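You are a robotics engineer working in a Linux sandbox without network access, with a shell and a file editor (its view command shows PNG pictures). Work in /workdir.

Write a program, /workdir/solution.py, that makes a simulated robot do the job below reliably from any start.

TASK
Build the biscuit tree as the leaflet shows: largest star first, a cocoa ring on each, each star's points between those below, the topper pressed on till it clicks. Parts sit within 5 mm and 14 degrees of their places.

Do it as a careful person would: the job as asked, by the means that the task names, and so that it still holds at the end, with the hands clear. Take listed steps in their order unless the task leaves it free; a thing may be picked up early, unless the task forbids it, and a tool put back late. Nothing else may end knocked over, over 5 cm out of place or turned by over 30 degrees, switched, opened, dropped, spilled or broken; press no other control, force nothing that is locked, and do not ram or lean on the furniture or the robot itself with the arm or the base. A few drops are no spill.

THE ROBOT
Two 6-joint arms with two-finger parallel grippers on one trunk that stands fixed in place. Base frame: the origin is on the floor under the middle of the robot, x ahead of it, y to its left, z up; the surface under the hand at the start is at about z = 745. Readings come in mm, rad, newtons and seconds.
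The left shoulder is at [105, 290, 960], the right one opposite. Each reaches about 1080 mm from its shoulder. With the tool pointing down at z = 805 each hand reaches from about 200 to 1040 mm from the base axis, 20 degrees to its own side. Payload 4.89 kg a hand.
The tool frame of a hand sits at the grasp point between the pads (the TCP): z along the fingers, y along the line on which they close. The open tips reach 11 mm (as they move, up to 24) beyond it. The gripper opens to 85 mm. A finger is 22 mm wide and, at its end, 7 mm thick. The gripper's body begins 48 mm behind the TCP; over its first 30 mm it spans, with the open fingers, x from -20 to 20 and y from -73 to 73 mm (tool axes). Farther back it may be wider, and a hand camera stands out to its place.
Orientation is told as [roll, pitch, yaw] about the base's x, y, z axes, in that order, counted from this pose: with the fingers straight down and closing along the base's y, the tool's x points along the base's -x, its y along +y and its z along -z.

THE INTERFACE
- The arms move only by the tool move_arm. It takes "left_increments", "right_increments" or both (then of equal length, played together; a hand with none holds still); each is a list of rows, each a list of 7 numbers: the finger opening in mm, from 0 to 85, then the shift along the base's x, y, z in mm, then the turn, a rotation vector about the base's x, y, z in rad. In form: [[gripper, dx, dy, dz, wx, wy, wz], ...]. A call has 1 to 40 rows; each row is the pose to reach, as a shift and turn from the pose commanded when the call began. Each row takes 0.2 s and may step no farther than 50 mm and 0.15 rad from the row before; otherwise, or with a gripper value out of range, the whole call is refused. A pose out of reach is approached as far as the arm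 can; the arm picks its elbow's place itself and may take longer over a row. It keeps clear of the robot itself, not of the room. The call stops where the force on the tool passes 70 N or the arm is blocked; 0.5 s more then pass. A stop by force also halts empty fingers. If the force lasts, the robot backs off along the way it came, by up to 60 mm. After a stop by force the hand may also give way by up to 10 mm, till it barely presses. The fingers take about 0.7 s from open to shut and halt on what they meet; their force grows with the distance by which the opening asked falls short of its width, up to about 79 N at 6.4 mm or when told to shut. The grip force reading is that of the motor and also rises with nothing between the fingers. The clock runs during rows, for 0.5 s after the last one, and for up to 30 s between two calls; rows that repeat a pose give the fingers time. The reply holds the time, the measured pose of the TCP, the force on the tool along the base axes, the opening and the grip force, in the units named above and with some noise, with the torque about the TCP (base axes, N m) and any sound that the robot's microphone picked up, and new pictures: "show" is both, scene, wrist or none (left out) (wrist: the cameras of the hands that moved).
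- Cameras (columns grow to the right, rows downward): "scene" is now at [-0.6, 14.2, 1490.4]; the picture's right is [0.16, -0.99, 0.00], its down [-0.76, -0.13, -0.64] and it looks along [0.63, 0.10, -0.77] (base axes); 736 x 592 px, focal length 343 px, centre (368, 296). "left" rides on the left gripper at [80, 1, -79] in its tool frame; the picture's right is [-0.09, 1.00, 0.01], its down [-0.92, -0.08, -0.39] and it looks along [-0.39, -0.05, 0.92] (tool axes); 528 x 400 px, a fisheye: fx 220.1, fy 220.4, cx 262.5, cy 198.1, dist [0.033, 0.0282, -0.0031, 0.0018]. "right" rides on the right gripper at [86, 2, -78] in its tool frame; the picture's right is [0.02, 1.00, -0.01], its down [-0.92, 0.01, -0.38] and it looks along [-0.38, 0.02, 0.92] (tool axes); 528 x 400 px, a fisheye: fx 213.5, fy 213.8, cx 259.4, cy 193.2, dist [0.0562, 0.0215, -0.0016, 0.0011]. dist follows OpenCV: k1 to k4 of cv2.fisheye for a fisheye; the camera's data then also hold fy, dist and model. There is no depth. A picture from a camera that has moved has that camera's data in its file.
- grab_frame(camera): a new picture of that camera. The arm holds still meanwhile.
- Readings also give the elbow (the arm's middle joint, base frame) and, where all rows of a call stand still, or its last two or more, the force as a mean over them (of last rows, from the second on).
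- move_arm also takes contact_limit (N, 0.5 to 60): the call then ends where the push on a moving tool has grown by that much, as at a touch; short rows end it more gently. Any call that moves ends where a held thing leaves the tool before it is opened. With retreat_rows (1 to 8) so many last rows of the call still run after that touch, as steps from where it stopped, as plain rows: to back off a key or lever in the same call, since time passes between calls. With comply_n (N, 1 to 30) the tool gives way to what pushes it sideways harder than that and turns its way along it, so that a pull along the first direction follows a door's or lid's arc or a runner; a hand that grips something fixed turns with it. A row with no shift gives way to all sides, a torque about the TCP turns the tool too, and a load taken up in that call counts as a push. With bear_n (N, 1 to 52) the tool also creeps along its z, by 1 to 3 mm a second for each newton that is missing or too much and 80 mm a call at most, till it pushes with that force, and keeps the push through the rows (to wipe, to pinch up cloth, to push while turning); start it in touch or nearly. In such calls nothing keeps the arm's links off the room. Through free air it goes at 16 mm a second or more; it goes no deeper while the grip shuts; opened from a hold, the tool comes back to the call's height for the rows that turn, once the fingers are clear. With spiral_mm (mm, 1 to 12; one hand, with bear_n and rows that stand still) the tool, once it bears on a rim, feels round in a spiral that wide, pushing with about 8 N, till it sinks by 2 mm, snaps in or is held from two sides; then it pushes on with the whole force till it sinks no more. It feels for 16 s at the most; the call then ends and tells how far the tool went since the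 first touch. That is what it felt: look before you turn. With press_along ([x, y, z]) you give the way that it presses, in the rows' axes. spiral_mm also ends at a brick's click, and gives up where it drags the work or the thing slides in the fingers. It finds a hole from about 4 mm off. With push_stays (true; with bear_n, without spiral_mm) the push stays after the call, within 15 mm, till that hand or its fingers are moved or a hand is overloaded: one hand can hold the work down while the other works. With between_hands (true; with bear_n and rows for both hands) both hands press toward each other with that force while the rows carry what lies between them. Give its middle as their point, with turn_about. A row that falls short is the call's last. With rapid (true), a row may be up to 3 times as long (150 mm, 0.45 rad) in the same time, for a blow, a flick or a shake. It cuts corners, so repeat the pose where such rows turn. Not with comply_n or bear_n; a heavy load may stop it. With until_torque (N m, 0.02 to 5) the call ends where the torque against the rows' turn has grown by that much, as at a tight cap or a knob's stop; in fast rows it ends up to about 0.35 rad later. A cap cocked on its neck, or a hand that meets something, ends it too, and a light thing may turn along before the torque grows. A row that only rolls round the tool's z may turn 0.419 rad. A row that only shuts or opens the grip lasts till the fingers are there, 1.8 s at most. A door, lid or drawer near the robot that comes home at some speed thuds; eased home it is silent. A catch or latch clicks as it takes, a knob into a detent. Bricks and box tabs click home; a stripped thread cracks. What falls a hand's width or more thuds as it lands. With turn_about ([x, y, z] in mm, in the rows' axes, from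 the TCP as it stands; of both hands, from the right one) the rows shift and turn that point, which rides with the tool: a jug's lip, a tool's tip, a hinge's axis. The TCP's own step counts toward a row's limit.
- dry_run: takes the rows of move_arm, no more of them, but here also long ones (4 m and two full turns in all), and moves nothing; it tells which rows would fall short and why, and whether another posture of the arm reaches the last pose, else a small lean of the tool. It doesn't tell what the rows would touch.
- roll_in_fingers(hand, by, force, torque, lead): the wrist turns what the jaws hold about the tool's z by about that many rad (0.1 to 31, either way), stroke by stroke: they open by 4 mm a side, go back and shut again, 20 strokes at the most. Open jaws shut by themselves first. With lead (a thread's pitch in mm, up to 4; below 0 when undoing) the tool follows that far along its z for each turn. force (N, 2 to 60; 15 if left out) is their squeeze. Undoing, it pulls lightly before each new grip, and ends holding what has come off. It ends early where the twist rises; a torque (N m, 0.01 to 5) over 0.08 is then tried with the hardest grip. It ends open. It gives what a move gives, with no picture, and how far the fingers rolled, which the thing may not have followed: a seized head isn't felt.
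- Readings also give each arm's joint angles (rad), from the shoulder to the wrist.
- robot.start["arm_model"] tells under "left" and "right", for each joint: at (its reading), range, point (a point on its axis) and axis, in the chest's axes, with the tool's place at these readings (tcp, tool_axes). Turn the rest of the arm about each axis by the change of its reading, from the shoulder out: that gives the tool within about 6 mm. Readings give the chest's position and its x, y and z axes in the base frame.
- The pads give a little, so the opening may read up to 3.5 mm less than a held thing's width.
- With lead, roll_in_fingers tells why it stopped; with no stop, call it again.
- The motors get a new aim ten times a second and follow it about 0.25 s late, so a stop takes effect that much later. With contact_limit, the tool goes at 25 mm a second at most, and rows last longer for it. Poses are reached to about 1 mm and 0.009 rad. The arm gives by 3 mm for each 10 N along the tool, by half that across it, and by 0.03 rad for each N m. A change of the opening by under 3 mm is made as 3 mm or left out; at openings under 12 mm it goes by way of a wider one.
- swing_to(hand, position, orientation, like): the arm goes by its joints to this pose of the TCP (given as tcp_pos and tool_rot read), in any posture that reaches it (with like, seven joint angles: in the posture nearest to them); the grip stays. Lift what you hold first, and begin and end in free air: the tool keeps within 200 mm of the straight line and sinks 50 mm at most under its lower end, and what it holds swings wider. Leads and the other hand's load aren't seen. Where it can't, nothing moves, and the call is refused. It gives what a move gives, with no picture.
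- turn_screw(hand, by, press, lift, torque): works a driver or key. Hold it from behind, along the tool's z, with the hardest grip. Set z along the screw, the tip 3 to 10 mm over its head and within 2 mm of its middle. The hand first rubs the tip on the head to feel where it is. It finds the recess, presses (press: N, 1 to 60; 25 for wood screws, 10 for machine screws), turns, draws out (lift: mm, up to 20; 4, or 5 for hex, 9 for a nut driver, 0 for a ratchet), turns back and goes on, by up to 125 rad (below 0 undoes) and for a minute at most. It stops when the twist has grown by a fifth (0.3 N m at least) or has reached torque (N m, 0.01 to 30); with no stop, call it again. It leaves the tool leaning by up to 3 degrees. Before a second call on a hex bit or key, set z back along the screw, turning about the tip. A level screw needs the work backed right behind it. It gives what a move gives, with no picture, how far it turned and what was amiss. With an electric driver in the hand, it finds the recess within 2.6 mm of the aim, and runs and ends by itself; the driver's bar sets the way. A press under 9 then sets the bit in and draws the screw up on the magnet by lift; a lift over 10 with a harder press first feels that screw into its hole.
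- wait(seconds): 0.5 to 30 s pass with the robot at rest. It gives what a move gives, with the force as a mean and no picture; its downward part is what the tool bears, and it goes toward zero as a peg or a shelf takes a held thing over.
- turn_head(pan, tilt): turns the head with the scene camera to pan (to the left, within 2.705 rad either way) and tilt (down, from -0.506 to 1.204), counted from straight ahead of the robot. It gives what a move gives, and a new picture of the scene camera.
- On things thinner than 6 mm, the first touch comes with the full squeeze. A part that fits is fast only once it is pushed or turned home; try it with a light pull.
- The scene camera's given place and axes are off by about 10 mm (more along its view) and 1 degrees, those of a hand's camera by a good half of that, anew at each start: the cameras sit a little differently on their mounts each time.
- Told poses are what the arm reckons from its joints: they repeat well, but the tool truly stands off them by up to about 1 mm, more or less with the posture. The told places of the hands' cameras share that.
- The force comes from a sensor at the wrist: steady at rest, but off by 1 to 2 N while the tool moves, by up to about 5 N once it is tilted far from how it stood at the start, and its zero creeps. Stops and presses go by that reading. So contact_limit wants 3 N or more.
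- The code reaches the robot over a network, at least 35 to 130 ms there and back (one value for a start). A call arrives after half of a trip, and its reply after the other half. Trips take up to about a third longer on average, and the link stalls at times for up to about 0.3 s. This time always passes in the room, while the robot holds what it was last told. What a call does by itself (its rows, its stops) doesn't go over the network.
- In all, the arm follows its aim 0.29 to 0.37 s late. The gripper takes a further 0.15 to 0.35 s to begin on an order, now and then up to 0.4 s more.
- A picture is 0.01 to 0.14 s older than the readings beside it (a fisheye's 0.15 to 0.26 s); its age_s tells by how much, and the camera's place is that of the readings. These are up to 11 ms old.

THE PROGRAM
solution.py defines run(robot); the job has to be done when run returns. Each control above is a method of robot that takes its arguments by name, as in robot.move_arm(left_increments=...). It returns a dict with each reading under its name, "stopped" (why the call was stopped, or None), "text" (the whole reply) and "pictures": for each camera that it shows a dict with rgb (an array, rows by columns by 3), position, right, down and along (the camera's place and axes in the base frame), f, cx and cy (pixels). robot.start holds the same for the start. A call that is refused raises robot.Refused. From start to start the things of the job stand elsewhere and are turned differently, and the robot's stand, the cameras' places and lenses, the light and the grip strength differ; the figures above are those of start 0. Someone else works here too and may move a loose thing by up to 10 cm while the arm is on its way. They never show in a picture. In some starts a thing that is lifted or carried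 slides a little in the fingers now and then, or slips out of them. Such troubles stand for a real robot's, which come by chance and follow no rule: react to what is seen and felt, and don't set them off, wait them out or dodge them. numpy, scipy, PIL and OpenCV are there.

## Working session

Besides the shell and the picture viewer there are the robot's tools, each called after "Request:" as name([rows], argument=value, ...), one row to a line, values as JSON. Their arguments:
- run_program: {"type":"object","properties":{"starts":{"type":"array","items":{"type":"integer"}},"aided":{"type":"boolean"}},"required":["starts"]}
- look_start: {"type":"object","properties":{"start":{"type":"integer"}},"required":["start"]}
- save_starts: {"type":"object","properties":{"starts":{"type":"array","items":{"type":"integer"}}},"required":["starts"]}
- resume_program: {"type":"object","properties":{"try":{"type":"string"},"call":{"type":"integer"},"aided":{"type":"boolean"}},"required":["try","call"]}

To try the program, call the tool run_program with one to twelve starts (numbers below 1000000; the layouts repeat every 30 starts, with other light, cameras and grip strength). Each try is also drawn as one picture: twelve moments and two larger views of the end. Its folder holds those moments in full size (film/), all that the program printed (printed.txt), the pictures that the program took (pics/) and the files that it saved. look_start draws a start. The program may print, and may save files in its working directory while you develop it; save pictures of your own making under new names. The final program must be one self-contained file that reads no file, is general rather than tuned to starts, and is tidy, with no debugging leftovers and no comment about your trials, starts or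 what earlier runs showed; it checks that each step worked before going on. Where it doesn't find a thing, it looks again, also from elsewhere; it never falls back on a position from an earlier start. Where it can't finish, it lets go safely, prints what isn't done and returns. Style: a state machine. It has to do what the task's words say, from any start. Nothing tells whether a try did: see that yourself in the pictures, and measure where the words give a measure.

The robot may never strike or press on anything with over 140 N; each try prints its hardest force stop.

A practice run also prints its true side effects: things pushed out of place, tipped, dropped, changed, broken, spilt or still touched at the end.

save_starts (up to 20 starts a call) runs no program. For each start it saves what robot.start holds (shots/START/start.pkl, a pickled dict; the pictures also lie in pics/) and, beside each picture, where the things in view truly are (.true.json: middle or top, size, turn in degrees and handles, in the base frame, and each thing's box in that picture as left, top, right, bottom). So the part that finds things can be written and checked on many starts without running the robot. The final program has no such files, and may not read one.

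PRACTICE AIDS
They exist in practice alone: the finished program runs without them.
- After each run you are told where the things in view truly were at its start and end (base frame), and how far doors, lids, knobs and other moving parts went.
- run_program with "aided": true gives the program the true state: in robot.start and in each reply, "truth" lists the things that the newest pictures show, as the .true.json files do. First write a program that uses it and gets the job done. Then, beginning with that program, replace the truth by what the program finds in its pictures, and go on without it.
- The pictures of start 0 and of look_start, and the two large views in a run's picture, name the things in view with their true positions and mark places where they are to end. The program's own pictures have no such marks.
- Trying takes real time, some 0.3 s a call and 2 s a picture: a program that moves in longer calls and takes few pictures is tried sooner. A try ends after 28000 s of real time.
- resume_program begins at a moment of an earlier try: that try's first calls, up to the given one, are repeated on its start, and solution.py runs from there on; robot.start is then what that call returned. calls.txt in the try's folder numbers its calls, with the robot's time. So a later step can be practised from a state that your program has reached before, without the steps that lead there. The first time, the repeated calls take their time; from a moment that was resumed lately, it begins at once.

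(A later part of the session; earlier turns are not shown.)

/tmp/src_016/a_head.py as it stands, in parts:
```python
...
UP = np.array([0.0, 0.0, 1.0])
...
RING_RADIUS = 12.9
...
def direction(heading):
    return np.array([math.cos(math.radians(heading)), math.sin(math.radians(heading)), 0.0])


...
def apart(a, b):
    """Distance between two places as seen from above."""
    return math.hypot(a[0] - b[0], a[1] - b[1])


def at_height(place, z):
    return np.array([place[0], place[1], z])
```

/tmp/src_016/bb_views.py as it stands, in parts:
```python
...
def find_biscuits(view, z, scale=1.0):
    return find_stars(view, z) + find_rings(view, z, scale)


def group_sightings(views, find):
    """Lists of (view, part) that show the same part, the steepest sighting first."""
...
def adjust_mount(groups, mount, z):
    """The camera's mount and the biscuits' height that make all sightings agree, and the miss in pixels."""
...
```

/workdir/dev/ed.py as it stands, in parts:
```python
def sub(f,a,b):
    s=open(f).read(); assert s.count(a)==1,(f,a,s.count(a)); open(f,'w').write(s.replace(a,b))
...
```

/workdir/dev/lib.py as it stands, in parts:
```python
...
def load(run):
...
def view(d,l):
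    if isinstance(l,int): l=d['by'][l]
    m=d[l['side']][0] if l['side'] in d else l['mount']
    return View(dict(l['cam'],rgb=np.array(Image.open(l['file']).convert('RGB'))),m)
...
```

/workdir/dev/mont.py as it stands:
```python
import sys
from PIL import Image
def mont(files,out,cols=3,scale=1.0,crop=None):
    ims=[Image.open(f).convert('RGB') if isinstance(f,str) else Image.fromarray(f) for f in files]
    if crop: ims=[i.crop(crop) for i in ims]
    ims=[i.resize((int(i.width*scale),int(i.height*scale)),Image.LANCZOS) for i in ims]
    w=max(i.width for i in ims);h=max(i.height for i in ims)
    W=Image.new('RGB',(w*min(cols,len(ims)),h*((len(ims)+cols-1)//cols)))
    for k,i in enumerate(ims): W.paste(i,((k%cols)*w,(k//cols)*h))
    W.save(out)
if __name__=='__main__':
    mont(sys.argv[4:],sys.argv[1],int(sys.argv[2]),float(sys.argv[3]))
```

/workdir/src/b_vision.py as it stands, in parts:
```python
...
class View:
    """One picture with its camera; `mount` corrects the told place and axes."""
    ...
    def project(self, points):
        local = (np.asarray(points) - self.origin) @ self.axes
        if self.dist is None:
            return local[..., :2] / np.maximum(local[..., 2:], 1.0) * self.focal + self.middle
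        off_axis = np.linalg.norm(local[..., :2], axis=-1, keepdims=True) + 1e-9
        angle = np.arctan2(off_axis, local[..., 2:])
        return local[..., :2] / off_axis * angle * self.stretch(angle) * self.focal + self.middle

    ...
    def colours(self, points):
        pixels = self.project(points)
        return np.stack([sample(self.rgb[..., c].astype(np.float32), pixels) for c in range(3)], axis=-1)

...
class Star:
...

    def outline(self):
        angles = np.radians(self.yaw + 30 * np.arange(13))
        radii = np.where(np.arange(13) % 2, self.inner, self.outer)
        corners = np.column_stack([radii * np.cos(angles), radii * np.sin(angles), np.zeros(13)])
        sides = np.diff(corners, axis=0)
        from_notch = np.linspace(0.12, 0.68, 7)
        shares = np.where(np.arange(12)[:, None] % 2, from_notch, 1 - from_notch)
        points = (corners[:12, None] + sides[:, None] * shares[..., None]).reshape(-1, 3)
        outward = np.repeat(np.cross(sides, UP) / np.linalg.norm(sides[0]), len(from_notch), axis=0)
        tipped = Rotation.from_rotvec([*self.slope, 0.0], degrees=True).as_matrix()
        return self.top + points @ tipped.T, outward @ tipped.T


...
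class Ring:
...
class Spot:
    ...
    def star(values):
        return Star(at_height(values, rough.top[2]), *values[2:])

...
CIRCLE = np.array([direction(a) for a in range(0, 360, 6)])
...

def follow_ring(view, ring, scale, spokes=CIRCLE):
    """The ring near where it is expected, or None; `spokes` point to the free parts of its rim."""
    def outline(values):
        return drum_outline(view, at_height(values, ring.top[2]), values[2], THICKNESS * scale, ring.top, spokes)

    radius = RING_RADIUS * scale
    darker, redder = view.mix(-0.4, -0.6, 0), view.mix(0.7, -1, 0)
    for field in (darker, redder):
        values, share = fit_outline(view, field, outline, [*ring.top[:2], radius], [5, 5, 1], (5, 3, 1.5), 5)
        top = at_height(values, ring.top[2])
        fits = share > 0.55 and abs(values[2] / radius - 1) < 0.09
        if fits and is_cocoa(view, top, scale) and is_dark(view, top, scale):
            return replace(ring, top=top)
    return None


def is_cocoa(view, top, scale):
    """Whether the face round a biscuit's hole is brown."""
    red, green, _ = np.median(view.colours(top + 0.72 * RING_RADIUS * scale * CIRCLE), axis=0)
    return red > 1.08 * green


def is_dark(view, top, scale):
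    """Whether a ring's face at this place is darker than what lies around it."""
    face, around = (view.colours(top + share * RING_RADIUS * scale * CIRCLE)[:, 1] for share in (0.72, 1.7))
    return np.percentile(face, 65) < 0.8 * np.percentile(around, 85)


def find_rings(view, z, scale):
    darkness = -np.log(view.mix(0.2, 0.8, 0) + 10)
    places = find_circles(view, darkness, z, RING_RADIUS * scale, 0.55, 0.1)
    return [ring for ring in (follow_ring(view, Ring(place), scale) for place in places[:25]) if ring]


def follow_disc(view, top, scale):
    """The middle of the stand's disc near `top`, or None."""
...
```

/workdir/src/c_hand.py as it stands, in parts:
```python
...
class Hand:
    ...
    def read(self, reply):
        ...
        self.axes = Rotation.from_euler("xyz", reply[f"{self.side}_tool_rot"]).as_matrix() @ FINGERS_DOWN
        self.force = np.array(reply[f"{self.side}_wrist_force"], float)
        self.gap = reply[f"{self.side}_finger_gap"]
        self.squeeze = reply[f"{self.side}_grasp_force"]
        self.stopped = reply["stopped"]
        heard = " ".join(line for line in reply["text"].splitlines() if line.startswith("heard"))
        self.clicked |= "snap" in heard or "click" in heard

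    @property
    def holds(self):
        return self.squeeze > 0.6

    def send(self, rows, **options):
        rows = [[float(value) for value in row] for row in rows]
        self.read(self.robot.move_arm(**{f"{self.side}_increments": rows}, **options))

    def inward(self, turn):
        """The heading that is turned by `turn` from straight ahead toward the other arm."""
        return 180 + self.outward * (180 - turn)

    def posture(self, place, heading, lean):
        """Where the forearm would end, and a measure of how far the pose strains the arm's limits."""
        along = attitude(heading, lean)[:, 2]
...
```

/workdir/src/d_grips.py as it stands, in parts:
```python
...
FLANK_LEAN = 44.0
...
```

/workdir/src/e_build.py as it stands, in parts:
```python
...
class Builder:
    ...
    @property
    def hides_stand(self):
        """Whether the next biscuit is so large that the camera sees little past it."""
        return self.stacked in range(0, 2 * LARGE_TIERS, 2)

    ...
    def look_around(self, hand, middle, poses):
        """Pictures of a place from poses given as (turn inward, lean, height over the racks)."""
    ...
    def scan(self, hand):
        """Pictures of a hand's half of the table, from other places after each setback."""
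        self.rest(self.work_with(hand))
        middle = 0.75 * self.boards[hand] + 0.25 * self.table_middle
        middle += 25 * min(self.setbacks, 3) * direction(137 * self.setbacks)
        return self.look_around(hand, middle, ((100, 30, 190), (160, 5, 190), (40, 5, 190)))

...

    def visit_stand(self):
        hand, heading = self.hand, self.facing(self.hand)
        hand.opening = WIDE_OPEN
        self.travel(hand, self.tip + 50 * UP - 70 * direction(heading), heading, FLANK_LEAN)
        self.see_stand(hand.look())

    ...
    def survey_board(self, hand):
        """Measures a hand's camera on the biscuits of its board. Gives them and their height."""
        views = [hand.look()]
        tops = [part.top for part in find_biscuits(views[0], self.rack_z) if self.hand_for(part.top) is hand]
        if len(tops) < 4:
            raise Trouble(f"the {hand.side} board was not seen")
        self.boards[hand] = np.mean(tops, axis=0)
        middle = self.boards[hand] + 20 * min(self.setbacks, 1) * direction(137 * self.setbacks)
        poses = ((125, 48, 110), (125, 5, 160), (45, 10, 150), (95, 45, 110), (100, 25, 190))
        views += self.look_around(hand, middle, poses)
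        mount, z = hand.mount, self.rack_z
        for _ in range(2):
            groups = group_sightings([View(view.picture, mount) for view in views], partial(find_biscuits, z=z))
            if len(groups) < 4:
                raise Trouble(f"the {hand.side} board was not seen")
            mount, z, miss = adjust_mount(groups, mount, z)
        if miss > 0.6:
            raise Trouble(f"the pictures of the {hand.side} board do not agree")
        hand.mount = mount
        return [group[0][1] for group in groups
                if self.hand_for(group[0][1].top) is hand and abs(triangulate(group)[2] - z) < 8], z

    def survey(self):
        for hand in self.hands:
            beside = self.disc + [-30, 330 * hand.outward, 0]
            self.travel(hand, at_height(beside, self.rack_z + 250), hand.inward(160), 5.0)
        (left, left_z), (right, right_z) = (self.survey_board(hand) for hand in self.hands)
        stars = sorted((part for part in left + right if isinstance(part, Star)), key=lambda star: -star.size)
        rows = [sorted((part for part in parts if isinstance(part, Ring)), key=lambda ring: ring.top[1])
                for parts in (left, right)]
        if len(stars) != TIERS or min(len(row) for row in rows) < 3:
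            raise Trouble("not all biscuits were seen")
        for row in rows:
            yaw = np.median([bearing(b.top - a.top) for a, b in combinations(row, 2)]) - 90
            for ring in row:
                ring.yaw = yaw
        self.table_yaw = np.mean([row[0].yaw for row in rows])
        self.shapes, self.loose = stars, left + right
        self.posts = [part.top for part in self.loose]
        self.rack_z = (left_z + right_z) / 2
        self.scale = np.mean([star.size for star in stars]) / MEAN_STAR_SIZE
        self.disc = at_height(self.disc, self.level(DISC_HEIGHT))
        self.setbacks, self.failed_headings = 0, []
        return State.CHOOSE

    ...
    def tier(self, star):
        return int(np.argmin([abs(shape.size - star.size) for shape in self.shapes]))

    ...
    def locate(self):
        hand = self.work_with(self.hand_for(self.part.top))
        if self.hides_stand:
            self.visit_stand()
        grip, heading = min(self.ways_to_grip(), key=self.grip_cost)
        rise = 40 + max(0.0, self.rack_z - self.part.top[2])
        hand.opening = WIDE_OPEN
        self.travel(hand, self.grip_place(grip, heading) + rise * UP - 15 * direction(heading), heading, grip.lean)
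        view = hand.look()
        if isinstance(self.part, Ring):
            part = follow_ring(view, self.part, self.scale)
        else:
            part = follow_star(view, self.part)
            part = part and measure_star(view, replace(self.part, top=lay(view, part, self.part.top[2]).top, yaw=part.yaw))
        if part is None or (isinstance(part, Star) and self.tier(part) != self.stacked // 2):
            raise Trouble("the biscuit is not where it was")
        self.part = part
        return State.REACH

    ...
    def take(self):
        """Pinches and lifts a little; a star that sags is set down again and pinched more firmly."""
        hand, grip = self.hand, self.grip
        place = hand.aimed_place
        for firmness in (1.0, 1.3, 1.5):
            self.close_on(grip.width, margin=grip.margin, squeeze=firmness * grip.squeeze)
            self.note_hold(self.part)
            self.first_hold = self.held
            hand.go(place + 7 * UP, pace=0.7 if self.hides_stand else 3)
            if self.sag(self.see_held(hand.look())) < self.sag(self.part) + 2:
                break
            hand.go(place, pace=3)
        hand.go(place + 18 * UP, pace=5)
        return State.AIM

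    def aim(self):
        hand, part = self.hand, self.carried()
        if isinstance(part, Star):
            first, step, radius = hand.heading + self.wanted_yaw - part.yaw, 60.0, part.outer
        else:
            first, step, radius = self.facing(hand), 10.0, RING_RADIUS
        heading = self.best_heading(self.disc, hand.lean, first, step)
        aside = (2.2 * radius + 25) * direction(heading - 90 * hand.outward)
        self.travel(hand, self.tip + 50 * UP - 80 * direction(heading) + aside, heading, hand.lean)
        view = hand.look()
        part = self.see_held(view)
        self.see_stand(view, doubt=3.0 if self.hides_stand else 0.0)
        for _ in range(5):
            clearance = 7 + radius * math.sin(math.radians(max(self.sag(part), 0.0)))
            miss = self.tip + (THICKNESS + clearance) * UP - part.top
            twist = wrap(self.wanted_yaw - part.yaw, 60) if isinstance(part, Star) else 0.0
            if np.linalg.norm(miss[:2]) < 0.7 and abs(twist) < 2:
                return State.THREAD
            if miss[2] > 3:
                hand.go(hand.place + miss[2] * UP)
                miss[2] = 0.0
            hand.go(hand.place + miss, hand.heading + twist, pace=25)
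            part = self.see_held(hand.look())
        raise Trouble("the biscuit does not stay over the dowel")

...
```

```bash
cd /workdir && cat > dev/t29.py <<'E'
exec(open('dev/lib.py').read())
d=load('019_start33'); s=d['scale']
for l in d['log']:
    if l['k']>10 or l['disc'] is None: continue
    v=view(d,l); disc=at_height(l['disc'],760.69); p=v.project(disc)
    c=follow_disc(v,disc,s) if 0<p[0]<528 and 0<p[1]<400 else None
    if c is not None: print(l['n'],l['k'],l['tag'],l['side'],l['place'],'%.0f'%l['heading'],c[:2],l['disc'][:2])
E
python3 dev/t29.py; sed -n 144,178p runs/019_start33/calls.txt | cut -c1-200
```

```text
6 0 survey left [ 563.9  510.6 1041.1] 200 [596.05 189.73] [594.01 180.85]
8 0 survey left [573.  530.7 901.7] 235 [594.68 193.07] [594.01 180.85]
14 0 survey left [534.4 540.7 901.4] 265 [593.56 192.65] [594.01 180.85]
16 0 survey left [537.9 520.5 981.9] 260 [594.77 190.77] [594.01 180.85]
17 0 survey right [ 564.4 -149.  1041.6] 160 [597.39 183.58] [594.01 180.85]
19 0 survey right [ 615.  -174.8  901.2] 125 [597.36 181.63] [594.01 180.85]
21 0 survey right [ 590.2 -139.   951.5] 125 [598.  182.8] [594.01 180.85]
23 0 survey right [ 542.  -139.   941.5] 45 [596.99 181.67] [594.01 180.85]
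25 0 survey right [ 576.9 -185.9  901.7] 95 [597.37 182.58] [594.01 180.85]
27 0 survey right [ 580.1 -164.5  981.5] 100 [597.22 182.8 ] [594.01 180.85]
29 0 locate left [592.9 251.  970.5] 271 [596.24 185.44] [594.01 180.85]
32 0 locate left [508.  474.2 833.7] 271 [593.22 192.98] [596.24 185.47]
48 0 aim left [449.4 239.2 971. ] 280 [593.95 185.8 ] [596.24 185.47]
57 0 check left [586.7 234.5 826.8] 281 [595.33 185.31] [596.24 185.47]
62 1 locate right [488.3 -23.3 840.6] 61 [595.47 183.06] [596.24 185.47]
76 1 take right [495.  -10.  806.5] 61 [595.21 182.36] [596.24 185.47]
80 1 aim right [530.3 115.8 970.4] 81 [594.73 184.21] [596.24 185.47]
87 1 check right [586.3 134.8 835. ] 81 [595.28 183.89] [594.73 184.21]
91 2 locate left [594.  254.3 970.8] 271 [595.   185.17] [594.73 184.21]
108 2 aim left [505.4 304.1 970.2] 250 [594.42 185.94] [595.   185.17]
117 2 check left [612.3 232.  843.1] 250 [595.23 184.77] [595.   185.17]
122 3 locate right [482.6 -79.6 840.9] 61 [595.57 182.6 ] [595.   185.17]
138 3 take right [488.8 -65.8 806.4] 61 [595.84 182.72] [595.   185.17]
142 3 aim right [529.2 114.7 970.2] 81 [594.6 184.7] [595.   185.17]
149 3 check right [586.2 135.8 850.7] 81 [594.88 183.94] [594.6  184.71]
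153 4 locate left [593.6 254.5 970.3] 271 [594.76 185.4 ] [594.6  184.71]
156 4 locate left [613.1 455.3 834.7] 275 [595.85 192.17] [594.77 185.4 ]
174 4 aim left [504.1 295.3 970.3] 254 [591.67 186.35] [594.77 185.4 ]
183 4 check left [606.3 234.6 858.9] 254 [592.  186.5] [591.74 186.32]
187 5 locate left [415.9 393.1 844.2] 245 [588.   190.35] [591.74 186.32]
201 5 take left [407.2 376.3 811.8] 245 [588.82 190.42] [591.74 186.32]
205 5 aim left [537.2 265.8 970.3] 271 [590.96 186.95] [591.74 186.32]
207 5 aim left [590.  194.2 952. ] 271 [591.53 185.78] [590.96 186.95]
212 5 check left [590.4 237.1 868. ] 271 [591.21 187.9 ] [590.96 186.95]
216 6 locate right [579.8 117.9 970.9] 81 [591.13 187.48] [590.96 186.95]
219 6 locate right [682.6 -85.1 836.3] 52 [592.91 186.52] [591.12 187.47]
237 6 take right [691.3 -72.1 801.1] 52 [594.09 184.2 ] [591.12 187.47]
241 6 aim right [475.8 116.5 970.8] 86 [590.51 187.06] [591.12 187.47]
243 6 aim right [589.1 166.7 943.8] 86 [591.23 187.85] [591.12 187.47]
245 6 thread right [589.8 166.9 922.8] 86 [591.33 188.09] [591.12 187.47]
250 6 check right [587.9 137.2 875.6] 86 [591.2  187.44] [591.12 187.47]
254 7 locate right [ 479.1 -129.2  843.6] 61 [591.66 184.7 ] [591.12 187.47]
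270 7 take right [ 486.  -116.1  809.5] 61 [591.96 184.72] [591.12 187.47]
274 7 aim right [525.6 117.3 970.4] 81 [590.94 188.07] [591.12 187.47]
276 7 aim right [589.7 182.3 952.4] 81 [591.01 188.56] [590.94 188.06]
281 7 check right [582.6 138.5 883.7] 81 [591.24 187.47] [590.94 188.06]
285 8 locate right [ 579.7 -142.7  835.8] 79 [592.77 184.53] [590.94 188.06]
303 8 take right [ 583.4 -127.8  801.3] 80 [592.69 184.76] [590.94 188.06]
307 8 aim right [483.1 116.6 970.4] 86 [590.63 187.68] [590.94 188.06]
309 8 aim right [590.7 186.  944.8] 86 [590.94 188.34] [590.63 187.68]
311 8 thread right [590.5 185.8 922.4] 86 [591.21 188.4 ] [590.63 187.68]
316 8 check right [587.2 137.9 891.8] 86 [591.15 187.55] [590.63 187.68]
321 9 locate left [419.5 492.3 844.7] 245 [587.54 194.41] [590.63 187.68]
341 9 aim left [536.7 266.8 970.8] 271 [590.14 189.03] [590.63 187.68]
343 9 aim left [589.  196.  953.1] 271 [590.65 187.62] [590.14 189.03]
348 9 check left [589.8 238.9 899.2] 271 [589.97 189.45] [590.14 189.03]
352 10 locate left [509.3 577.2 838.9] 250 [589.31 195.36] [590.14 189.03]
374 10 aim left [471.7 221.2 970.7] 295 [588.22 189.31] [590.14 189.03]
376 10 aim left [586.5 192.3 947.3] 295 [589.95 189.02] [588.22 189.31]
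378 10 thread left [586.3 192.2 925.8] 295 [587.97 189.54] [588.22 189.31]
383 10 check left [566.8 234.4 907.5] 295 [587.91 190.31] [588.22 189.31]
144 263.3 s grab_frame
145 271.7 s move_arm
146 273.2 s move_arm
147 274.9 s move_arm
148 276.8 s move_arm
149 276.8 s grab_frame
150 278.7 s move_arm
151 281.4 s move_arm
152 283.9 s move_arm
153 284.0 s grab_frame
154 286.3 s move_arm
155 288.2 s move_arm
156 288.3 s grab_frame
157 290.1 s move_arm
158 292.4 s move_arm
159 293.6 s move_arm
160 295.3 s move_arm
161 296.8 s move_arm
162 298.3 s move_arm
163 299.8 s move_arm
164 301.3 s move_arm
165 302.4 s move_arm
166 303.9 s move_arm
167 305.4 s move_arm
168 306.7 s move_arm
169 310.6 s move_arm
170 310.7 s grab_frame
171 312.4 s move_arm
172 314.5 s move_arm
173 316.8 s move_arm
174 316.9 s grab_frame
175 319.4 s move_arm
176 319.5 s grab_frame
177 322.6 s move_arm
178 322.7 s grab_frame
```

View /workdir/runs/019_start33/film.png

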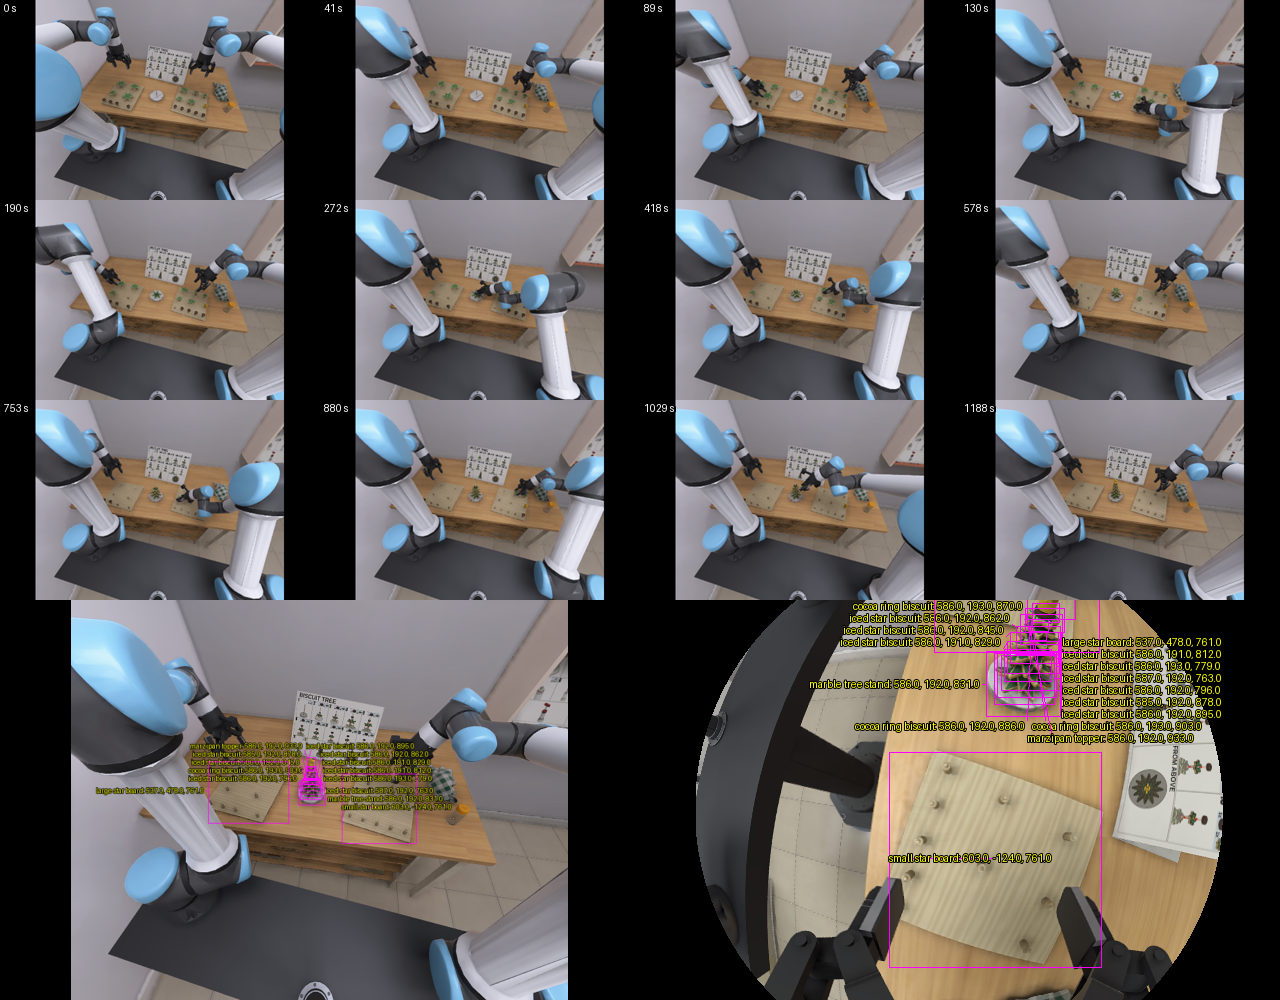

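```bash
cd /workdir && cat > dev/e20.py <<'E'
exec(open('dev/ed.py').read())
sub(V,'''    def outline(self):
        angles = np.radians(self.yaw + 30''','''    @property
    def girth(self):
        """A measure of size that the beads on the points hardly disturb."""
        return abs(self.inner) ** 0.8 * abs(self.outer) ** 0.2

    def outline(self):
        angles = np.radians(self.yaw + 30''')
sub(V,'''def follow_ring(view, ring, scale, spokes=CIRCLE):''','''def follow_ring(view, ring, scale, spokes=CIRCLE, least_share=0.55, size_doubt=0.09):''')
sub(V,'share > 0.55 and abs(values[2] / radius - 1) < 0.09','share > least_share and abs(values[2] / radius - 1) < size_doubt')
sub(V,'return red > 1.08 * green','return red > green')
sub(V,'< 0.8 * np.percentile(around, 85)\n','''< 0.7 * np.percentile(around, 85)


def is_plain(view, top, scale):
    """Whether a ring's face at this place looks the same all round."""
    face = view.colours(top + 0.72 * RING_RADIUS * scale * CIRCLE)[:, 1]
    return np.mean(np.abs(face - np.roll(face, 5))) < 0.12 * (np.median(face) + 10)
''')
sub(V,'''    return [ring for ring in (follow_ring(view, Ring(place), scale) for place in places[:25]) if ring]''',
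'''    rings = (follow_ring(view, Ring(place), scale, least_share=0.76, size_doubt=0.18) for place in places[:25])
    return [ring for ring in rings if ring and is_plain(view, ring.top, scale)]''')
sub(B,'key=lambda star: -star.size)','key=lambda star: -star.girth)')
sub(B,'abs(shape.size - star.size)','abs(shape.girth - star.girth)')
sub(B,'self.tier(part) != self.stacked // 2','self.tier(part) > self.stacked // 2')
sub(B,'''        for _ in range(5):
            clearance''','''        for near_enough in (0.7, 0.7, 0.8, 1.0, 1.2, 1.4):
            clearance''')
sub(B,'np.linalg.norm(miss[:2]) < 0.7','np.linalg.norm(miss[:2]) < near_enough')
E
cat dev/ed.py; python3 dev/e20.py
cat > dev/t30.py <<'E'
exec(open('dev/lib.py').read())
from multiprocessing import Pool
def one(run):
    d=load(run); out=[]
    for side in('left','right'):
        S=[l for l in d['log'] if l['tag']=='survey' and l['side']==side]
        Vs=[l for l in d['log'] if l['tag']=='locate' and l['side']==side and apart(l['place'],l['disc'])<90]
        Ls=[l for l in d['log'] if l['tag']=='locate' and l['side']==side and apart(l['place'],l['disc'])>90]
        m=d[side][0]; z=d['rack']; cache={}
        def find(v):
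            if id(v) not in cache: cache[id(v)]=[p for p in find_biscuits(v,z) if apart(p.top,d['log'][-1]['disc'])>110]
            return cache[id(v)]
        vs={l['n']:view(d,l) for l in S+Vs[:1]+Ls}
        for name,ls in (('base',S),('visit',S+Vs[:1]),('all',S+Vs[:1]+Ls)):
            g=group_sightings([vs[l['n']] for l in ls],find)
            mm,zz,miss=adjust_mount(g,m,z)
            out.append('%s %s z %.1f m %s r %s miss %.2f n %d'%(side,name,zz,mm[:3],np.degrees(mm[3:]),miss,sum(map(len,g))))
    return run+'\n  '+'\n  '.join(out)
for r in Pool(2).map(one,[os.path.basename(r) for r in sorted(glob.glob('runs/019_*'))]): print(r)
E
time python3 dev/t30.py
```

```text
def sub(f,a,b):
    s=open(f).read(); assert s.count(a)==1,(f,a,s.count(a)); open(f,'w').write(s.replace(a,b))
def between(f,a,b,new):
    s=open(f).read(); i=s.index(a); j=s.index(b,i); open(f,'w').write(s[:i]+new+s[j:])
A,H,G,B,V,W='src/a_head.py','src/c_hand.py','src/d_grips.py','src/e_build.py','src/b_vision.py','src/bb_views.py'
019_start30
  left base z 790.9 m [  1.81   1.1  -14.34] r [0.03 0.22 0.08] miss 0.07 n 41
  left visit z 790.9 m [  1.81   1.1  -14.34] r [0.03 0.22 0.08] miss 0.07 n 41
  left all z 790.7 m [  2.07   0.44 -14.72] r [-0.12  0.19  0.05] miss 0.11 n 53
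  right base z 790.4 m [ 2.15 -0.89  5.99] r [-0.31 -0.34  0.33] miss 0.09 n 55
  right visit z 790.4 m [ 2.15 -0.89  5.99] r [-0.31 -0.34  0.33] miss 0.09 n 55
  right all z 790.5 m [ 1.67 -0.41  6.81] r [-0.2  -0.26  0.3 ] miss 0.10 n 79
019_start31
  left base z 790.2 m [5.38 1.32 3.03] r [-0.24  0.42  0.16] miss 0.07 n 43
  left visit z 790.2 m [5.38 1.32 3.03] r [-0.24  0.42  0.16] miss 0.07 n 43
  left all z 790.3 m [5.14 1.2  3.09] r [-0.25  0.47  0.04] miss 0.08 n 57
  right base z 790.7 m [-5.69  4.49  0.03] r [-0.32 -0.71  0.43] miss 0.09 n 53
  right visit z 790.7 m [-5.69  4.49  0.03] r [-0.32 -0.71  0.43] miss 0.09 n 53
  right all z 790.4 m [-6.55  3.64 -0.32] r [-0.52 -0.51  0.22] miss 0.13 n 75
019_start32
  left base z 802.4 m [-1.55 -5.01  2.09] r [-0.68  0.11 -0.21] miss 0.06 n 44
  left visit z 802.4 m [-1.55 -5.01  2.09] r [-0.68  0.11 -0.21] miss 0.06 n 44
  left all z 801.9 m [-1.4  -4.72  1.53] r [-0.64  0.12 -0.25] miss 0.09 n 60
  right base z 801.1 m [-0.24  8.03 11.28] r [ 0.39 -0.1   0.26] miss 0.06 n 33
  right visit z 801.1 m [-0.24  8.03 11.28] r [ 0.39 -0.1   0.26] miss 0.06 n 33
  right all z 801.1 m [-0.2   8.28 11.52] r [ 0.44 -0.12  0.28] miss 0.09 n 60
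019_start33
  left base z 788.0 m [ 4.77 -2.49  8.2 ] r [-0.02 -0.19 -0.38] miss 0.16 n 43
  left visit z 788.0 m [ 4.77 -2.49  8.2 ] r [-0.02 -0.19 -0.38] miss 0.16 n 43
  left all z 786.2 m [ 6.08 -1.65  6.06] r [ 0.06 -0.4  -0.18] miss 0.20 n 61
  right base z 785.8 m [-4.97  3.08  2.04] r [ 0.41 -0.17  0.37] miss 0.07 n 54
  right visit z 785.8 m [-4.97  3.08  2.04] r [ 0.41 -0.17  0.37] miss 0.07 n 54
  right all z 785.6 m [-5.21  2.34  1.65] r [ 0.26 -0.13  0.16] miss 0.11 n 81
019_start34
  left base z 799.9 m [-3.62  2.64  5.23] r [ 0.06  0.42 -0.15] miss 0.08 n 42
  left visit z 799.9 m [-3.57  2.39  5.07] r [-0.    0.39 -0.09] miss 0.10 n 43
  left all z 800.3 m [-3.47  1.65  5.4 ] r [-0.16  0.32 -0.02] miss 0.11 n 58
  right base z 800.4 m [0.77 0.65 9.84] r [-0.07 -0.31  0.24] miss 0.06 n 56
  right visit z 800.3 m [0.74 0.58 9.31] r [-0.08 -0.3   0.2 ] miss 0.06 n 58
  right all z 800.2 m [0.88 0.32 9.4 ] r [-0.12 -0.33  0.19] miss 0.08 n 81
019_start35
  left base z 790.6 m [ 5.26 -2.2   2.94] r [-0.25  0.77 -0.29] miss 0.09 n 45
  left visit z 790.6 m [ 5.26 -2.2   2.94] r [-0.25  0.77 -0.29] miss 0.09 n 45
  left all z 790.1 m [ 5.14 -1.8   2.44] r [-0.18  0.79 -0.23] miss 0.12 n 60
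  right base z 790.3 m [-4.67 -3.98 -0.41] r [-0.15 -0.59 -0.75] miss 0.09 n 58
  right visit z 790.2 m [-4.67 -4.02 -0.74] r [-0.16 -0.6  -0.76] miss 0.09 n 59
  right all z 790.1 m [-4.7  -3.62 -1.01] r [-0.1  -0.61 -0.73] miss 0.10 n 85
019_start36
  left base z 801.5 m [ 0.17  3.33 -9.14] r [0.49 0.04 0.79] miss 0.09 n 42
  left visit z 801.5 m [ 0.17  3.33 -9.14] r [0.49 0.04 0.79] miss 0.09 n 42
  left all z 801.3 m [ 0.54  3.09 -9.16] r [ 0.45 -0.    0.68] miss 0.12 n 56
  right base z 801.4 m [ 4.64 -0.36 -5.77] r [-0.16 -0.21 -0.26] miss 0.07 n 53
  right visit z 801.4 m [ 4.64 -0.36 -5.77] r [-0.16 -0.21 -0.26] miss 0.07 n 53
  right all z 801.2 m [ 4.47 -0.21 -6.05] r [-0.15 -0.19 -0.27] miss 0.11 n 79
019_start37
  left base z 783.9 m [ 1.55 -3.46  4.53] r [-0.06 -0.14 -0.35] miss 0.10 n 46
  left visit z 783.9 m [ 1.58 -3.61  4.51] r [-0.09 -0.15 -0.31] miss 0.10 n 47
  left all z 784.1 m [ 2.02 -4.18  4.99] r [-0.21 -0.25 -0.27] miss 0.12 n 62
  right base z 784.1 m [-3.6   3.32 16.18] r [ 0.48 -0.14 -0.25] miss 0.09 n 57
  right visit z 784.1 m [-3.6   3.32 16.18] r [ 0.48 -0.14 -0.25] miss 0.09 n 57
  right all z 783.7 m [-3.81  3.58 15.7 ] r [ 0.52 -0.13 -0.07] miss 0.12 n 89
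019_start38
  left base z 785.2 m [-1.51 -2.71 -2.69] r [-0.37  0.26 -0.25] miss 0.08 n 41
  left visit z 784.9 m [-1.46 -2.81 -3.25] r [-0.39  0.27 -0.26] miss 0.08 n 42
  left all z 784.9 m [-1.26 -2.91 -3.22] r [-0.41  0.23 -0.28] miss 0.10 n 59
  right base z 784.7 m [ 4.59 -4.4  -6.26] r [ 0.95  0.1  -0.23] miss 0.06 n 54
  right visit z 784.7 m [ 4.61 -4.48 -6.28] r [ 0.93  0.1  -0.26] miss 0.05 n 55
  right all z 784.6 m [ 4.62 -4.14 -6.48] r [ 1.    0.1  -0.26] miss 0.07 n 77
019_start39
  left base z 782.5 m [-6.83  0.32 -5.51] r [-0.14 -0.01 -0.64] miss 0.08 n 44
  left visit z 782.5 m [-6.83  0.32 -5.51] r [-0.14 -0.01 -0.64] miss 0.08 n 44
  left all z 782.3 m [-6.72  0.22 -5.99] r [-0.16 -0.06 -0.38] miss 0.10 n 60
  right base z 783.3 m [  4.81  -3.11 -12.88] r [-0.67  0.34  0.32] miss 0.09 n 56
  right visit z 783.5 m [  4.81  -2.94 -12.48] r [-0.63  0.33  0.4 ] miss 0.08 n 57
  right all z 783.4 m [  5.12  -3.23 -12.2 ] r [-0.69  0.27  0.45] miss 0.10 n 81
019_start40
  left base z 786.3 m [3.4  1.06 7.53] r [-0.11 -0.07  0.51] miss 0.09 n 46
  left visit z 786.3 m [3.4  1.06 7.53] r [-0.11 -0.07  0.51] miss 0.09 n 46
  left all z 786.3 m [3.36 0.7  7.78] r [-0.18 -0.09  0.64] miss 0.10 n 63
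  right base z 787.1 m [-0.7   3.14  4.7 ] r [-0.39  0.34  0.03] miss 0.08 n 53
  right visit z 787.1 m [-0.7   3.14  4.7 ] r [-0.39  0.34  0.03] miss 0.08 n 53
  right all z 786.7 m [-0.24  2.94  4.13] r [-0.44  0.22  0.19] miss 0.09 n 75
019_start41
  left base z 794.3 m [ 4.19 -2.64  1.06] r [-0.2   0.01 -0.43] miss 0.06 n 45
  left visit z 794.1 m [ 4.05 -2.76  0.65] r [-0.23  0.04 -0.49] miss 0.07 n 46
  left all z 794.0 m [ 4.03 -2.3   0.57] r [-0.14  0.06 -0.65] miss 0.11 n 60
  right base z 794.6 m [-0.48 -3.82  3.1 ] r [ 0.54  0.09 -0.1 ] miss 0.06 n 54
  right visit z 794.6 m [-0.48 -3.82  3.1 ] r [ 0.54  0.09 -0.1 ] miss 0.06 n 54
  right all z 794.2 m [-0.79 -3.59  2.45] r [ 0.58  0.15 -0.24] miss 0.10 n 80
real	2m30.238s
user	4m53.586s
sys	0m1.958s
```

```bash
cd /workdir && cat > dev/t31.py <<'E'
exec(open('dev/lib.py').read())
for run,side in (('019_start33','left'),('019_start37','left'),('019_start31','left')):
    d=load(run)
    S=[l for l in d['log'] if l['tag']=='survey' and l['side']==side]
    Ls=[l for l in d['log'] if l['tag']=='locate' and l['side']==side and apart(l['place'],l['disc'])>90]
    m=d[side][0]; z=d['rack']
    print(run,{k:v for k,v in S[0]['cam'].items() if k not in('right','down','along','position')})
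    vs={l['n']:view(d,l) for l in S+Ls}
    g=group_sightings(list(vs.values()),lambda v:[p for p in find_biscuits(v,z) if apart(p.top,d['log'][-1]['disc'])>110])
    pix=[[v.project(p.top) for v,p in gr] for gr in g]
    for free in (0,1):
        def mk(v,x):
            w=View(v.picture,x[:6]); w.focal=w.focal*(1+x[7:9]*free); w.middle=w.middle+x[9:11]*free; return w
        def mis(x):
            M={v:mk(v,x) for v in vs.values()}
            return np.array([M[v].project(at_height(pl,x[6]))-px for gr,se,pl in zip(g,pix,x[11:].reshape(-1,2)) for (v,_),px in zip(gr,se)])
        x=np.concatenate([m,[z,0,0,0,0],*(gr[0][1].top[:2] for gr in g)])
        x=least_squares(lambda t:np.r_[mis(t).ravel(),t[7:11]*.01],x,loss='soft_l1',f_scale=.5,x_scale='jac').x
        r=mis(x); print(' free',free,x[:3],np.degrees(x[3:6]),x[6].round(1),x[7:9]*100,x[9:11],np.median(abs(r)).round(3))
        who=[v for gr in g for v,_ in gr]
        if run.endswith('33'):
          for n,v in vs.items():
            rr=r[[w is v for w in who]]; l=d['by'][n]
            if len(rr): print('    ',n,l['place'],round(l['heading']),l['lean'],l['cam'].get('age_s'),len(rr),rr.mean(0),rr.std(0))
E
time python3 dev/t31.py
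```

```text
019_start33 {'f': 231.2, 'cx': 254.8, 'cy': 202.1, 'fy': 231.5, 'dist': array([ 0.04,  0.02, -0.  ,  0.  ]), 'model': 'fisheye', 'age_s': 0.202}
 free 0 [ 6.13 -1.65  6.01] [ 0.05 -0.41 -0.19] 786.2 [0. 0.] [-0. -0.] 0.217
     6 [ 563.9  510.6 1041.1] 200 5.0 0.202 8 [0.26 0.14] [0.17 0.22]
     8 [573.  530.7 901.7] 235 48 0.195 7 [ 0.15 -0.26] [0.08 0.05]
     10 [548.5 495.1 951.4] 235 5 0.217 7 [-0.68 -0.19] [0.15 0.18]
     12 [499.9 494.5 941.2] 315 10 0.196 8 [-0.15 -0.06] [0.24 0.12]
     14 [534.4 540.7 901.4] 265 45 0.208 6 [-0.2   0.33] [0.08 0.05]
     16 [537.9 520.5 981.9] 260 25 0.197 7 [0.19 0.23] [0.12 0.11]
     32 [508.  474.2 833.7] 271 44.0 0.218 3 [-0.02 -0.11] [0.14 0.07]
     94 [629.7 595.  834. ] 275 44.0 0.21 3 [ 0.38 -0.28] [0.13 0.09]
     156 [613.1 455.3 834.7] 275 44.0 0.209 1 [0.25 0.03] [0. 0.]
     187 [415.9 393.1 844.2] 245 38.0 0.188 2 [-0.06 -0.13] [0.08 0.1 ]
     321 [419.5 492.3 844.7] 245 38.0 0.206 3 [-0.24 -0.01] [0.1  0.15]
     352 [509.3 577.2 838.9] 250 38.0 0.209 3 [-0.01  0.07] [0.08 0.18]
     463 [405.8 552.2 844.6] 290 38.0 0.206 2 [0.17 0.1 ] [0.06 0.06]
     633 [408.3 611.3 845.4] 290 38.0 0.202 1 [0.23 0.2 ] [0. 0.]
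 free 1 [ 6.1  -1.88  6.09] [ 0.42 -0.5  -0.2 ] 786.2 [-0.03 -0.1 ] [-0.39 -1.67] 0.204
     6 [ 563.9  510.6 1041.1] 200 5.0 0.202 8 [0.25 0.17] [0.11 0.16]
     8 [573.  530.7 901.7] 235 48 0.195 7 [ 0.12 -0.32] [0.07 0.07]
     10 [548.5 495.1 951.4] 235 5 0.217 7 [-0.7  -0.21] [0.15 0.17]
     12 [499.9 494.5 941.2] 315 10 0.196 8 [-0.12 -0.07] [0.22 0.12]
     14 [534.4 540.7 901.4] 265 45 0.208 6 [-0.19  0.28] [0.08 0.04]
     16 [537.9 520.5 981.9] 260 25 0.197 7 [0.18 0.18] [0.12 0.08]
     32 [508.  474.2 833.7] 271 44.0 0.218 3 [-0.02 -0.16] [0.12 0.13]
     94 [629.7 595.  834. ] 275 44.0 0.21 3 [ 0.41 -0.2 ] [0.06 0.11]
     156 [613.1 455.3 834.7] 275 44.0 0.209 1 [0.16 0.15] [0. 0.]
     187 [415.9 393.1 844.2] 245 38.0 0.188 2 [-0.02 -0.13] [0.08 0.08]
     321 [419.5 492.3 844.7] 245 38.0 0.206 3 [-0.23  0.02] [0.11 0.15]
     352 [509.3 577.2 838.9] 250 38.0 0.209 3 [0.01 0.11] [0.06 0.14]
     463 [405.8 552.2 844.6] 290 38.0 0.206 2 [0.15 0.14] [0.11 0.02]
     633 [408.3 611.3 845.4] 290 38.0 0.202 1 [0.25 0.26] [0. 0.]
019_start37 {'f': 227.8, 'cx': 259.2, 'cy': 204.2, 'fy': 228.1, 'dist': array([ 0.08,  0.03, -0.  ,  0.  ]), 'model': 'fisheye', 'age_s': 0.226}
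 free 0 [ 2.01 -4.1   5.03] [-0.19 -0.25 -0.27] 784.1 [-0.  0.] [ 0. -0.] 0.126
 free 1 [ 1.86 -4.4   5.86] [ 0.08 -0.37 -0.29] 784.1 [-0.43 -0.44] [-0.59 -1.34] 0.089
019_start31 {'f': 213.3, 'cx': 258.8, 'cy': 203.3, 'fy': 213.5, 'dist': array([ 0.05,  0.03, -0.  ,  0.  ]), 'model': 'fisheye', 'age_s': 0.238}
 free 0 [5.14 1.2  3.09] [-0.25  0.47  0.04] 790.3 [0. 0.] [ 0. -0.] 0.077
 free 1 [5.02 1.18 3.71] [-0.26  0.36  0.03] 790.3 [-0.26 -0.27] [-0.51 -0.01] 0.075
real	0m30.075s
user	0m29.990s
sys	0m0.304s
```

```bash
cd /workdir && cat > dev/e21.py <<'E'
exec(open('dev/ed.py').read())
sub(B,'((100, 30, 190), (160, 5, 190), (40, 5, 190)))','((100, 30, 190), (160, 5, 190), (110, 10, 230), (40, 5, 190)))')
sub(B,'views += self.look_around(hand, middle, poses)\n','views += self.look_around(hand, middle, poses) + self.scan(hand)\n')
sub(B,'''    def visit_stand(self):
''','''    def visit_stand(self):
        """Looks at the stand from straight above, where a wrong height does no harm."""
''')
sub(B,'self.tip + 50 * UP - 70 * direction(heading), heading, FLANK_LEAN','self.tip + 50 * UP - 30 * direction(heading), heading, FLANK_LEAN')
sub(B,'''        if self.hides_stand:
            self.visit_stand()
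''','''        self.visit_stand()
''')
sub(B,'doubt=3.0 if self.hides_stand else 0.0','doubt=5.0')
sub(B,'''    def hides_stand(self):
        """Whether the next biscuit is so large that the camera sees little past it."""''','''    def next_is_heavy(self):''')
sub(B,'self.hides_stand else 3','self.next_is_heavy else 3')
E
python3 dev/e21.py; grep -n "hides_stand\|next_is_heavy" src/*.py dev/*.py | grep -v "dev/e"; cat dev/faults.py dev/p17.py dev/which.py mk.sh
```

```text
src/e_build.py:98:    def next_is_heavy(self):
src/e_build.py:403:            hand.go(place + 7 * UP, pace=0.7 if self.next_is_heavy else 3)

# ---- fault injection
F=dict(plan={},until=99,skip=0,done=set())
def due(kind):
    key=(kind,B.stacked)
    if F['plan'].get(B.stacked)==kind and key not in F['done']:
        F['done'].add(key); dbg('FAULT',kind,B.stacked); return True
_take=Builder.take
def take(b):
    h,g=b.hand,b.grip
    if due('droop'):
        b.close_on(g.width,margin=g.margin,squeeze=g.squeeze); o=h.opening
        for i in range(20):
            h.set_opening(o+4.2); h.set_opening(o,rows=3); dbg('  weak',o-g.width,h.squeeze)
            if 1.0<h.squeeze<1.7: break
            o+=0.12 if h.squeeze>=1.7 else -0.05
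        b.note_hold(b.part); b.first_hold=b.held; h.go(h.aimed_place+18*UP,pace=5); return State.AIM
    if due('weak'):
        b.grip=replace(g,squeeze=1.0)
    r=_take(b)
    for kind,height in (('moved',2),('drop',45)):
        if due(kind):
            others=[p.top for p in b.loose]+b.posts
            rad=b.part.outer if isinstance(b.part,Star) else 13
            c=[b.part.top+d*direction(a) for d in (60,80,100) for a in range(0,360,15)]
            c=[p for p in c if apart(p,b.boards[h])<apart(b.part.top,b.boards[h])+10] or c
            spot=max(c,key=lambda p:min(apart(p+k*direction(h.heading),o) for o in others for k in (0,-40,-80)))
            p=h.place+at_height(spot,b.level(BOARD_HEIGHT+THICKNESS)+height+max(g.below,0))-b.carried().top
            h.go(h.place+50*UP); h.go(at_height(p,h.place[2])); h.go(p,pace=4,contact_limit=4)
            h.set_opening(h.opening+13,rows=3); h.go(h.place+60*UP,pace=10)
    return r
Builder.take=take
_thread=Builder.thread
def thread(b):
    h=b.hand
    if due('miss'): h.go(h.aimed_place+4.5*direction(h.heading+90))
    if due('twist'): 
        t=b.carried().top; h.go(h.aimed_place,h.heading+20); h.go(h.place+t-b.carried().top)
    if due('fall'): h.go(h.aimed_place-40*UP,pace=6); h.set_opening(h.opening+13,rows=3)
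    return _thread(b)
Builder.thread=thread
_choose=Builder.choose
def choose(b):
    if b.stacked>=F['until']: b.stacked=18
    return _choose(b)
Builder.choose=choose
_run=run
def run(robot):
    F['plan'],F['until']=PLANS[which(robot)]
    _run(robot)
PLANS={0:({0:'weak',2:'droop'},3),2:({0:'droop',1:'miss'},3),6:({0:'miss',2:'twist'},3),3:({1:'moved',3:'drop'},4),4:({0:'moved'},1),1:({0:'drop'},1),8:({1:'fall',2:'fall'},3),5:({0:'twist',2:'moved'},3),7:({},0)}
STARTS={0: [572, 456, 1084], 1: [674, 255, 1031], 2: [713, 293, 999], 3: [478, 374, 1049], 4: [624, 251, 1057], 5: [584, 194, 1022], 6: [554, 82, 1103], 7: [574, 245, 1004], 8: [657, 436, 990], 9: [698, 358, 1016], 10: [598, 332, 1003], 11: [553, 91, 1016]}
def which(robot): return min(STARTS,key=lambda k:np.linalg.norm(np.subtract(STARTS[k],robot.start["left_tcp_pos"])))
#!/bin/bash
# mk.sh [dev files...]
cd /workdir; cat src/*.py "$@" > solution.py; python3 -c "import ast;ast.parse(open('solution.py').read())"; wc -l solution.py
```

```bash
cd /workdir && cat > dev/p20.py <<'E'
PLANS={0:({3:'drop'},99),1:({9:'moved'},99),2:({15:'drop'},99),3:({},99),4:({10:'drop'},99),5:({14:'moved'},99),6:({16:'drop'},99),7:({8:'drop'},99),8:({13:'miss'},99),9:({12:'miss'},99),10:({16:'twist'},99),11:({17:'drop'},99)}
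E
./mk.sh dev/hook.py dev/trace.py dev/which.py dev/p20.py dev/faults.py
```

```text
1532 solution.py
```

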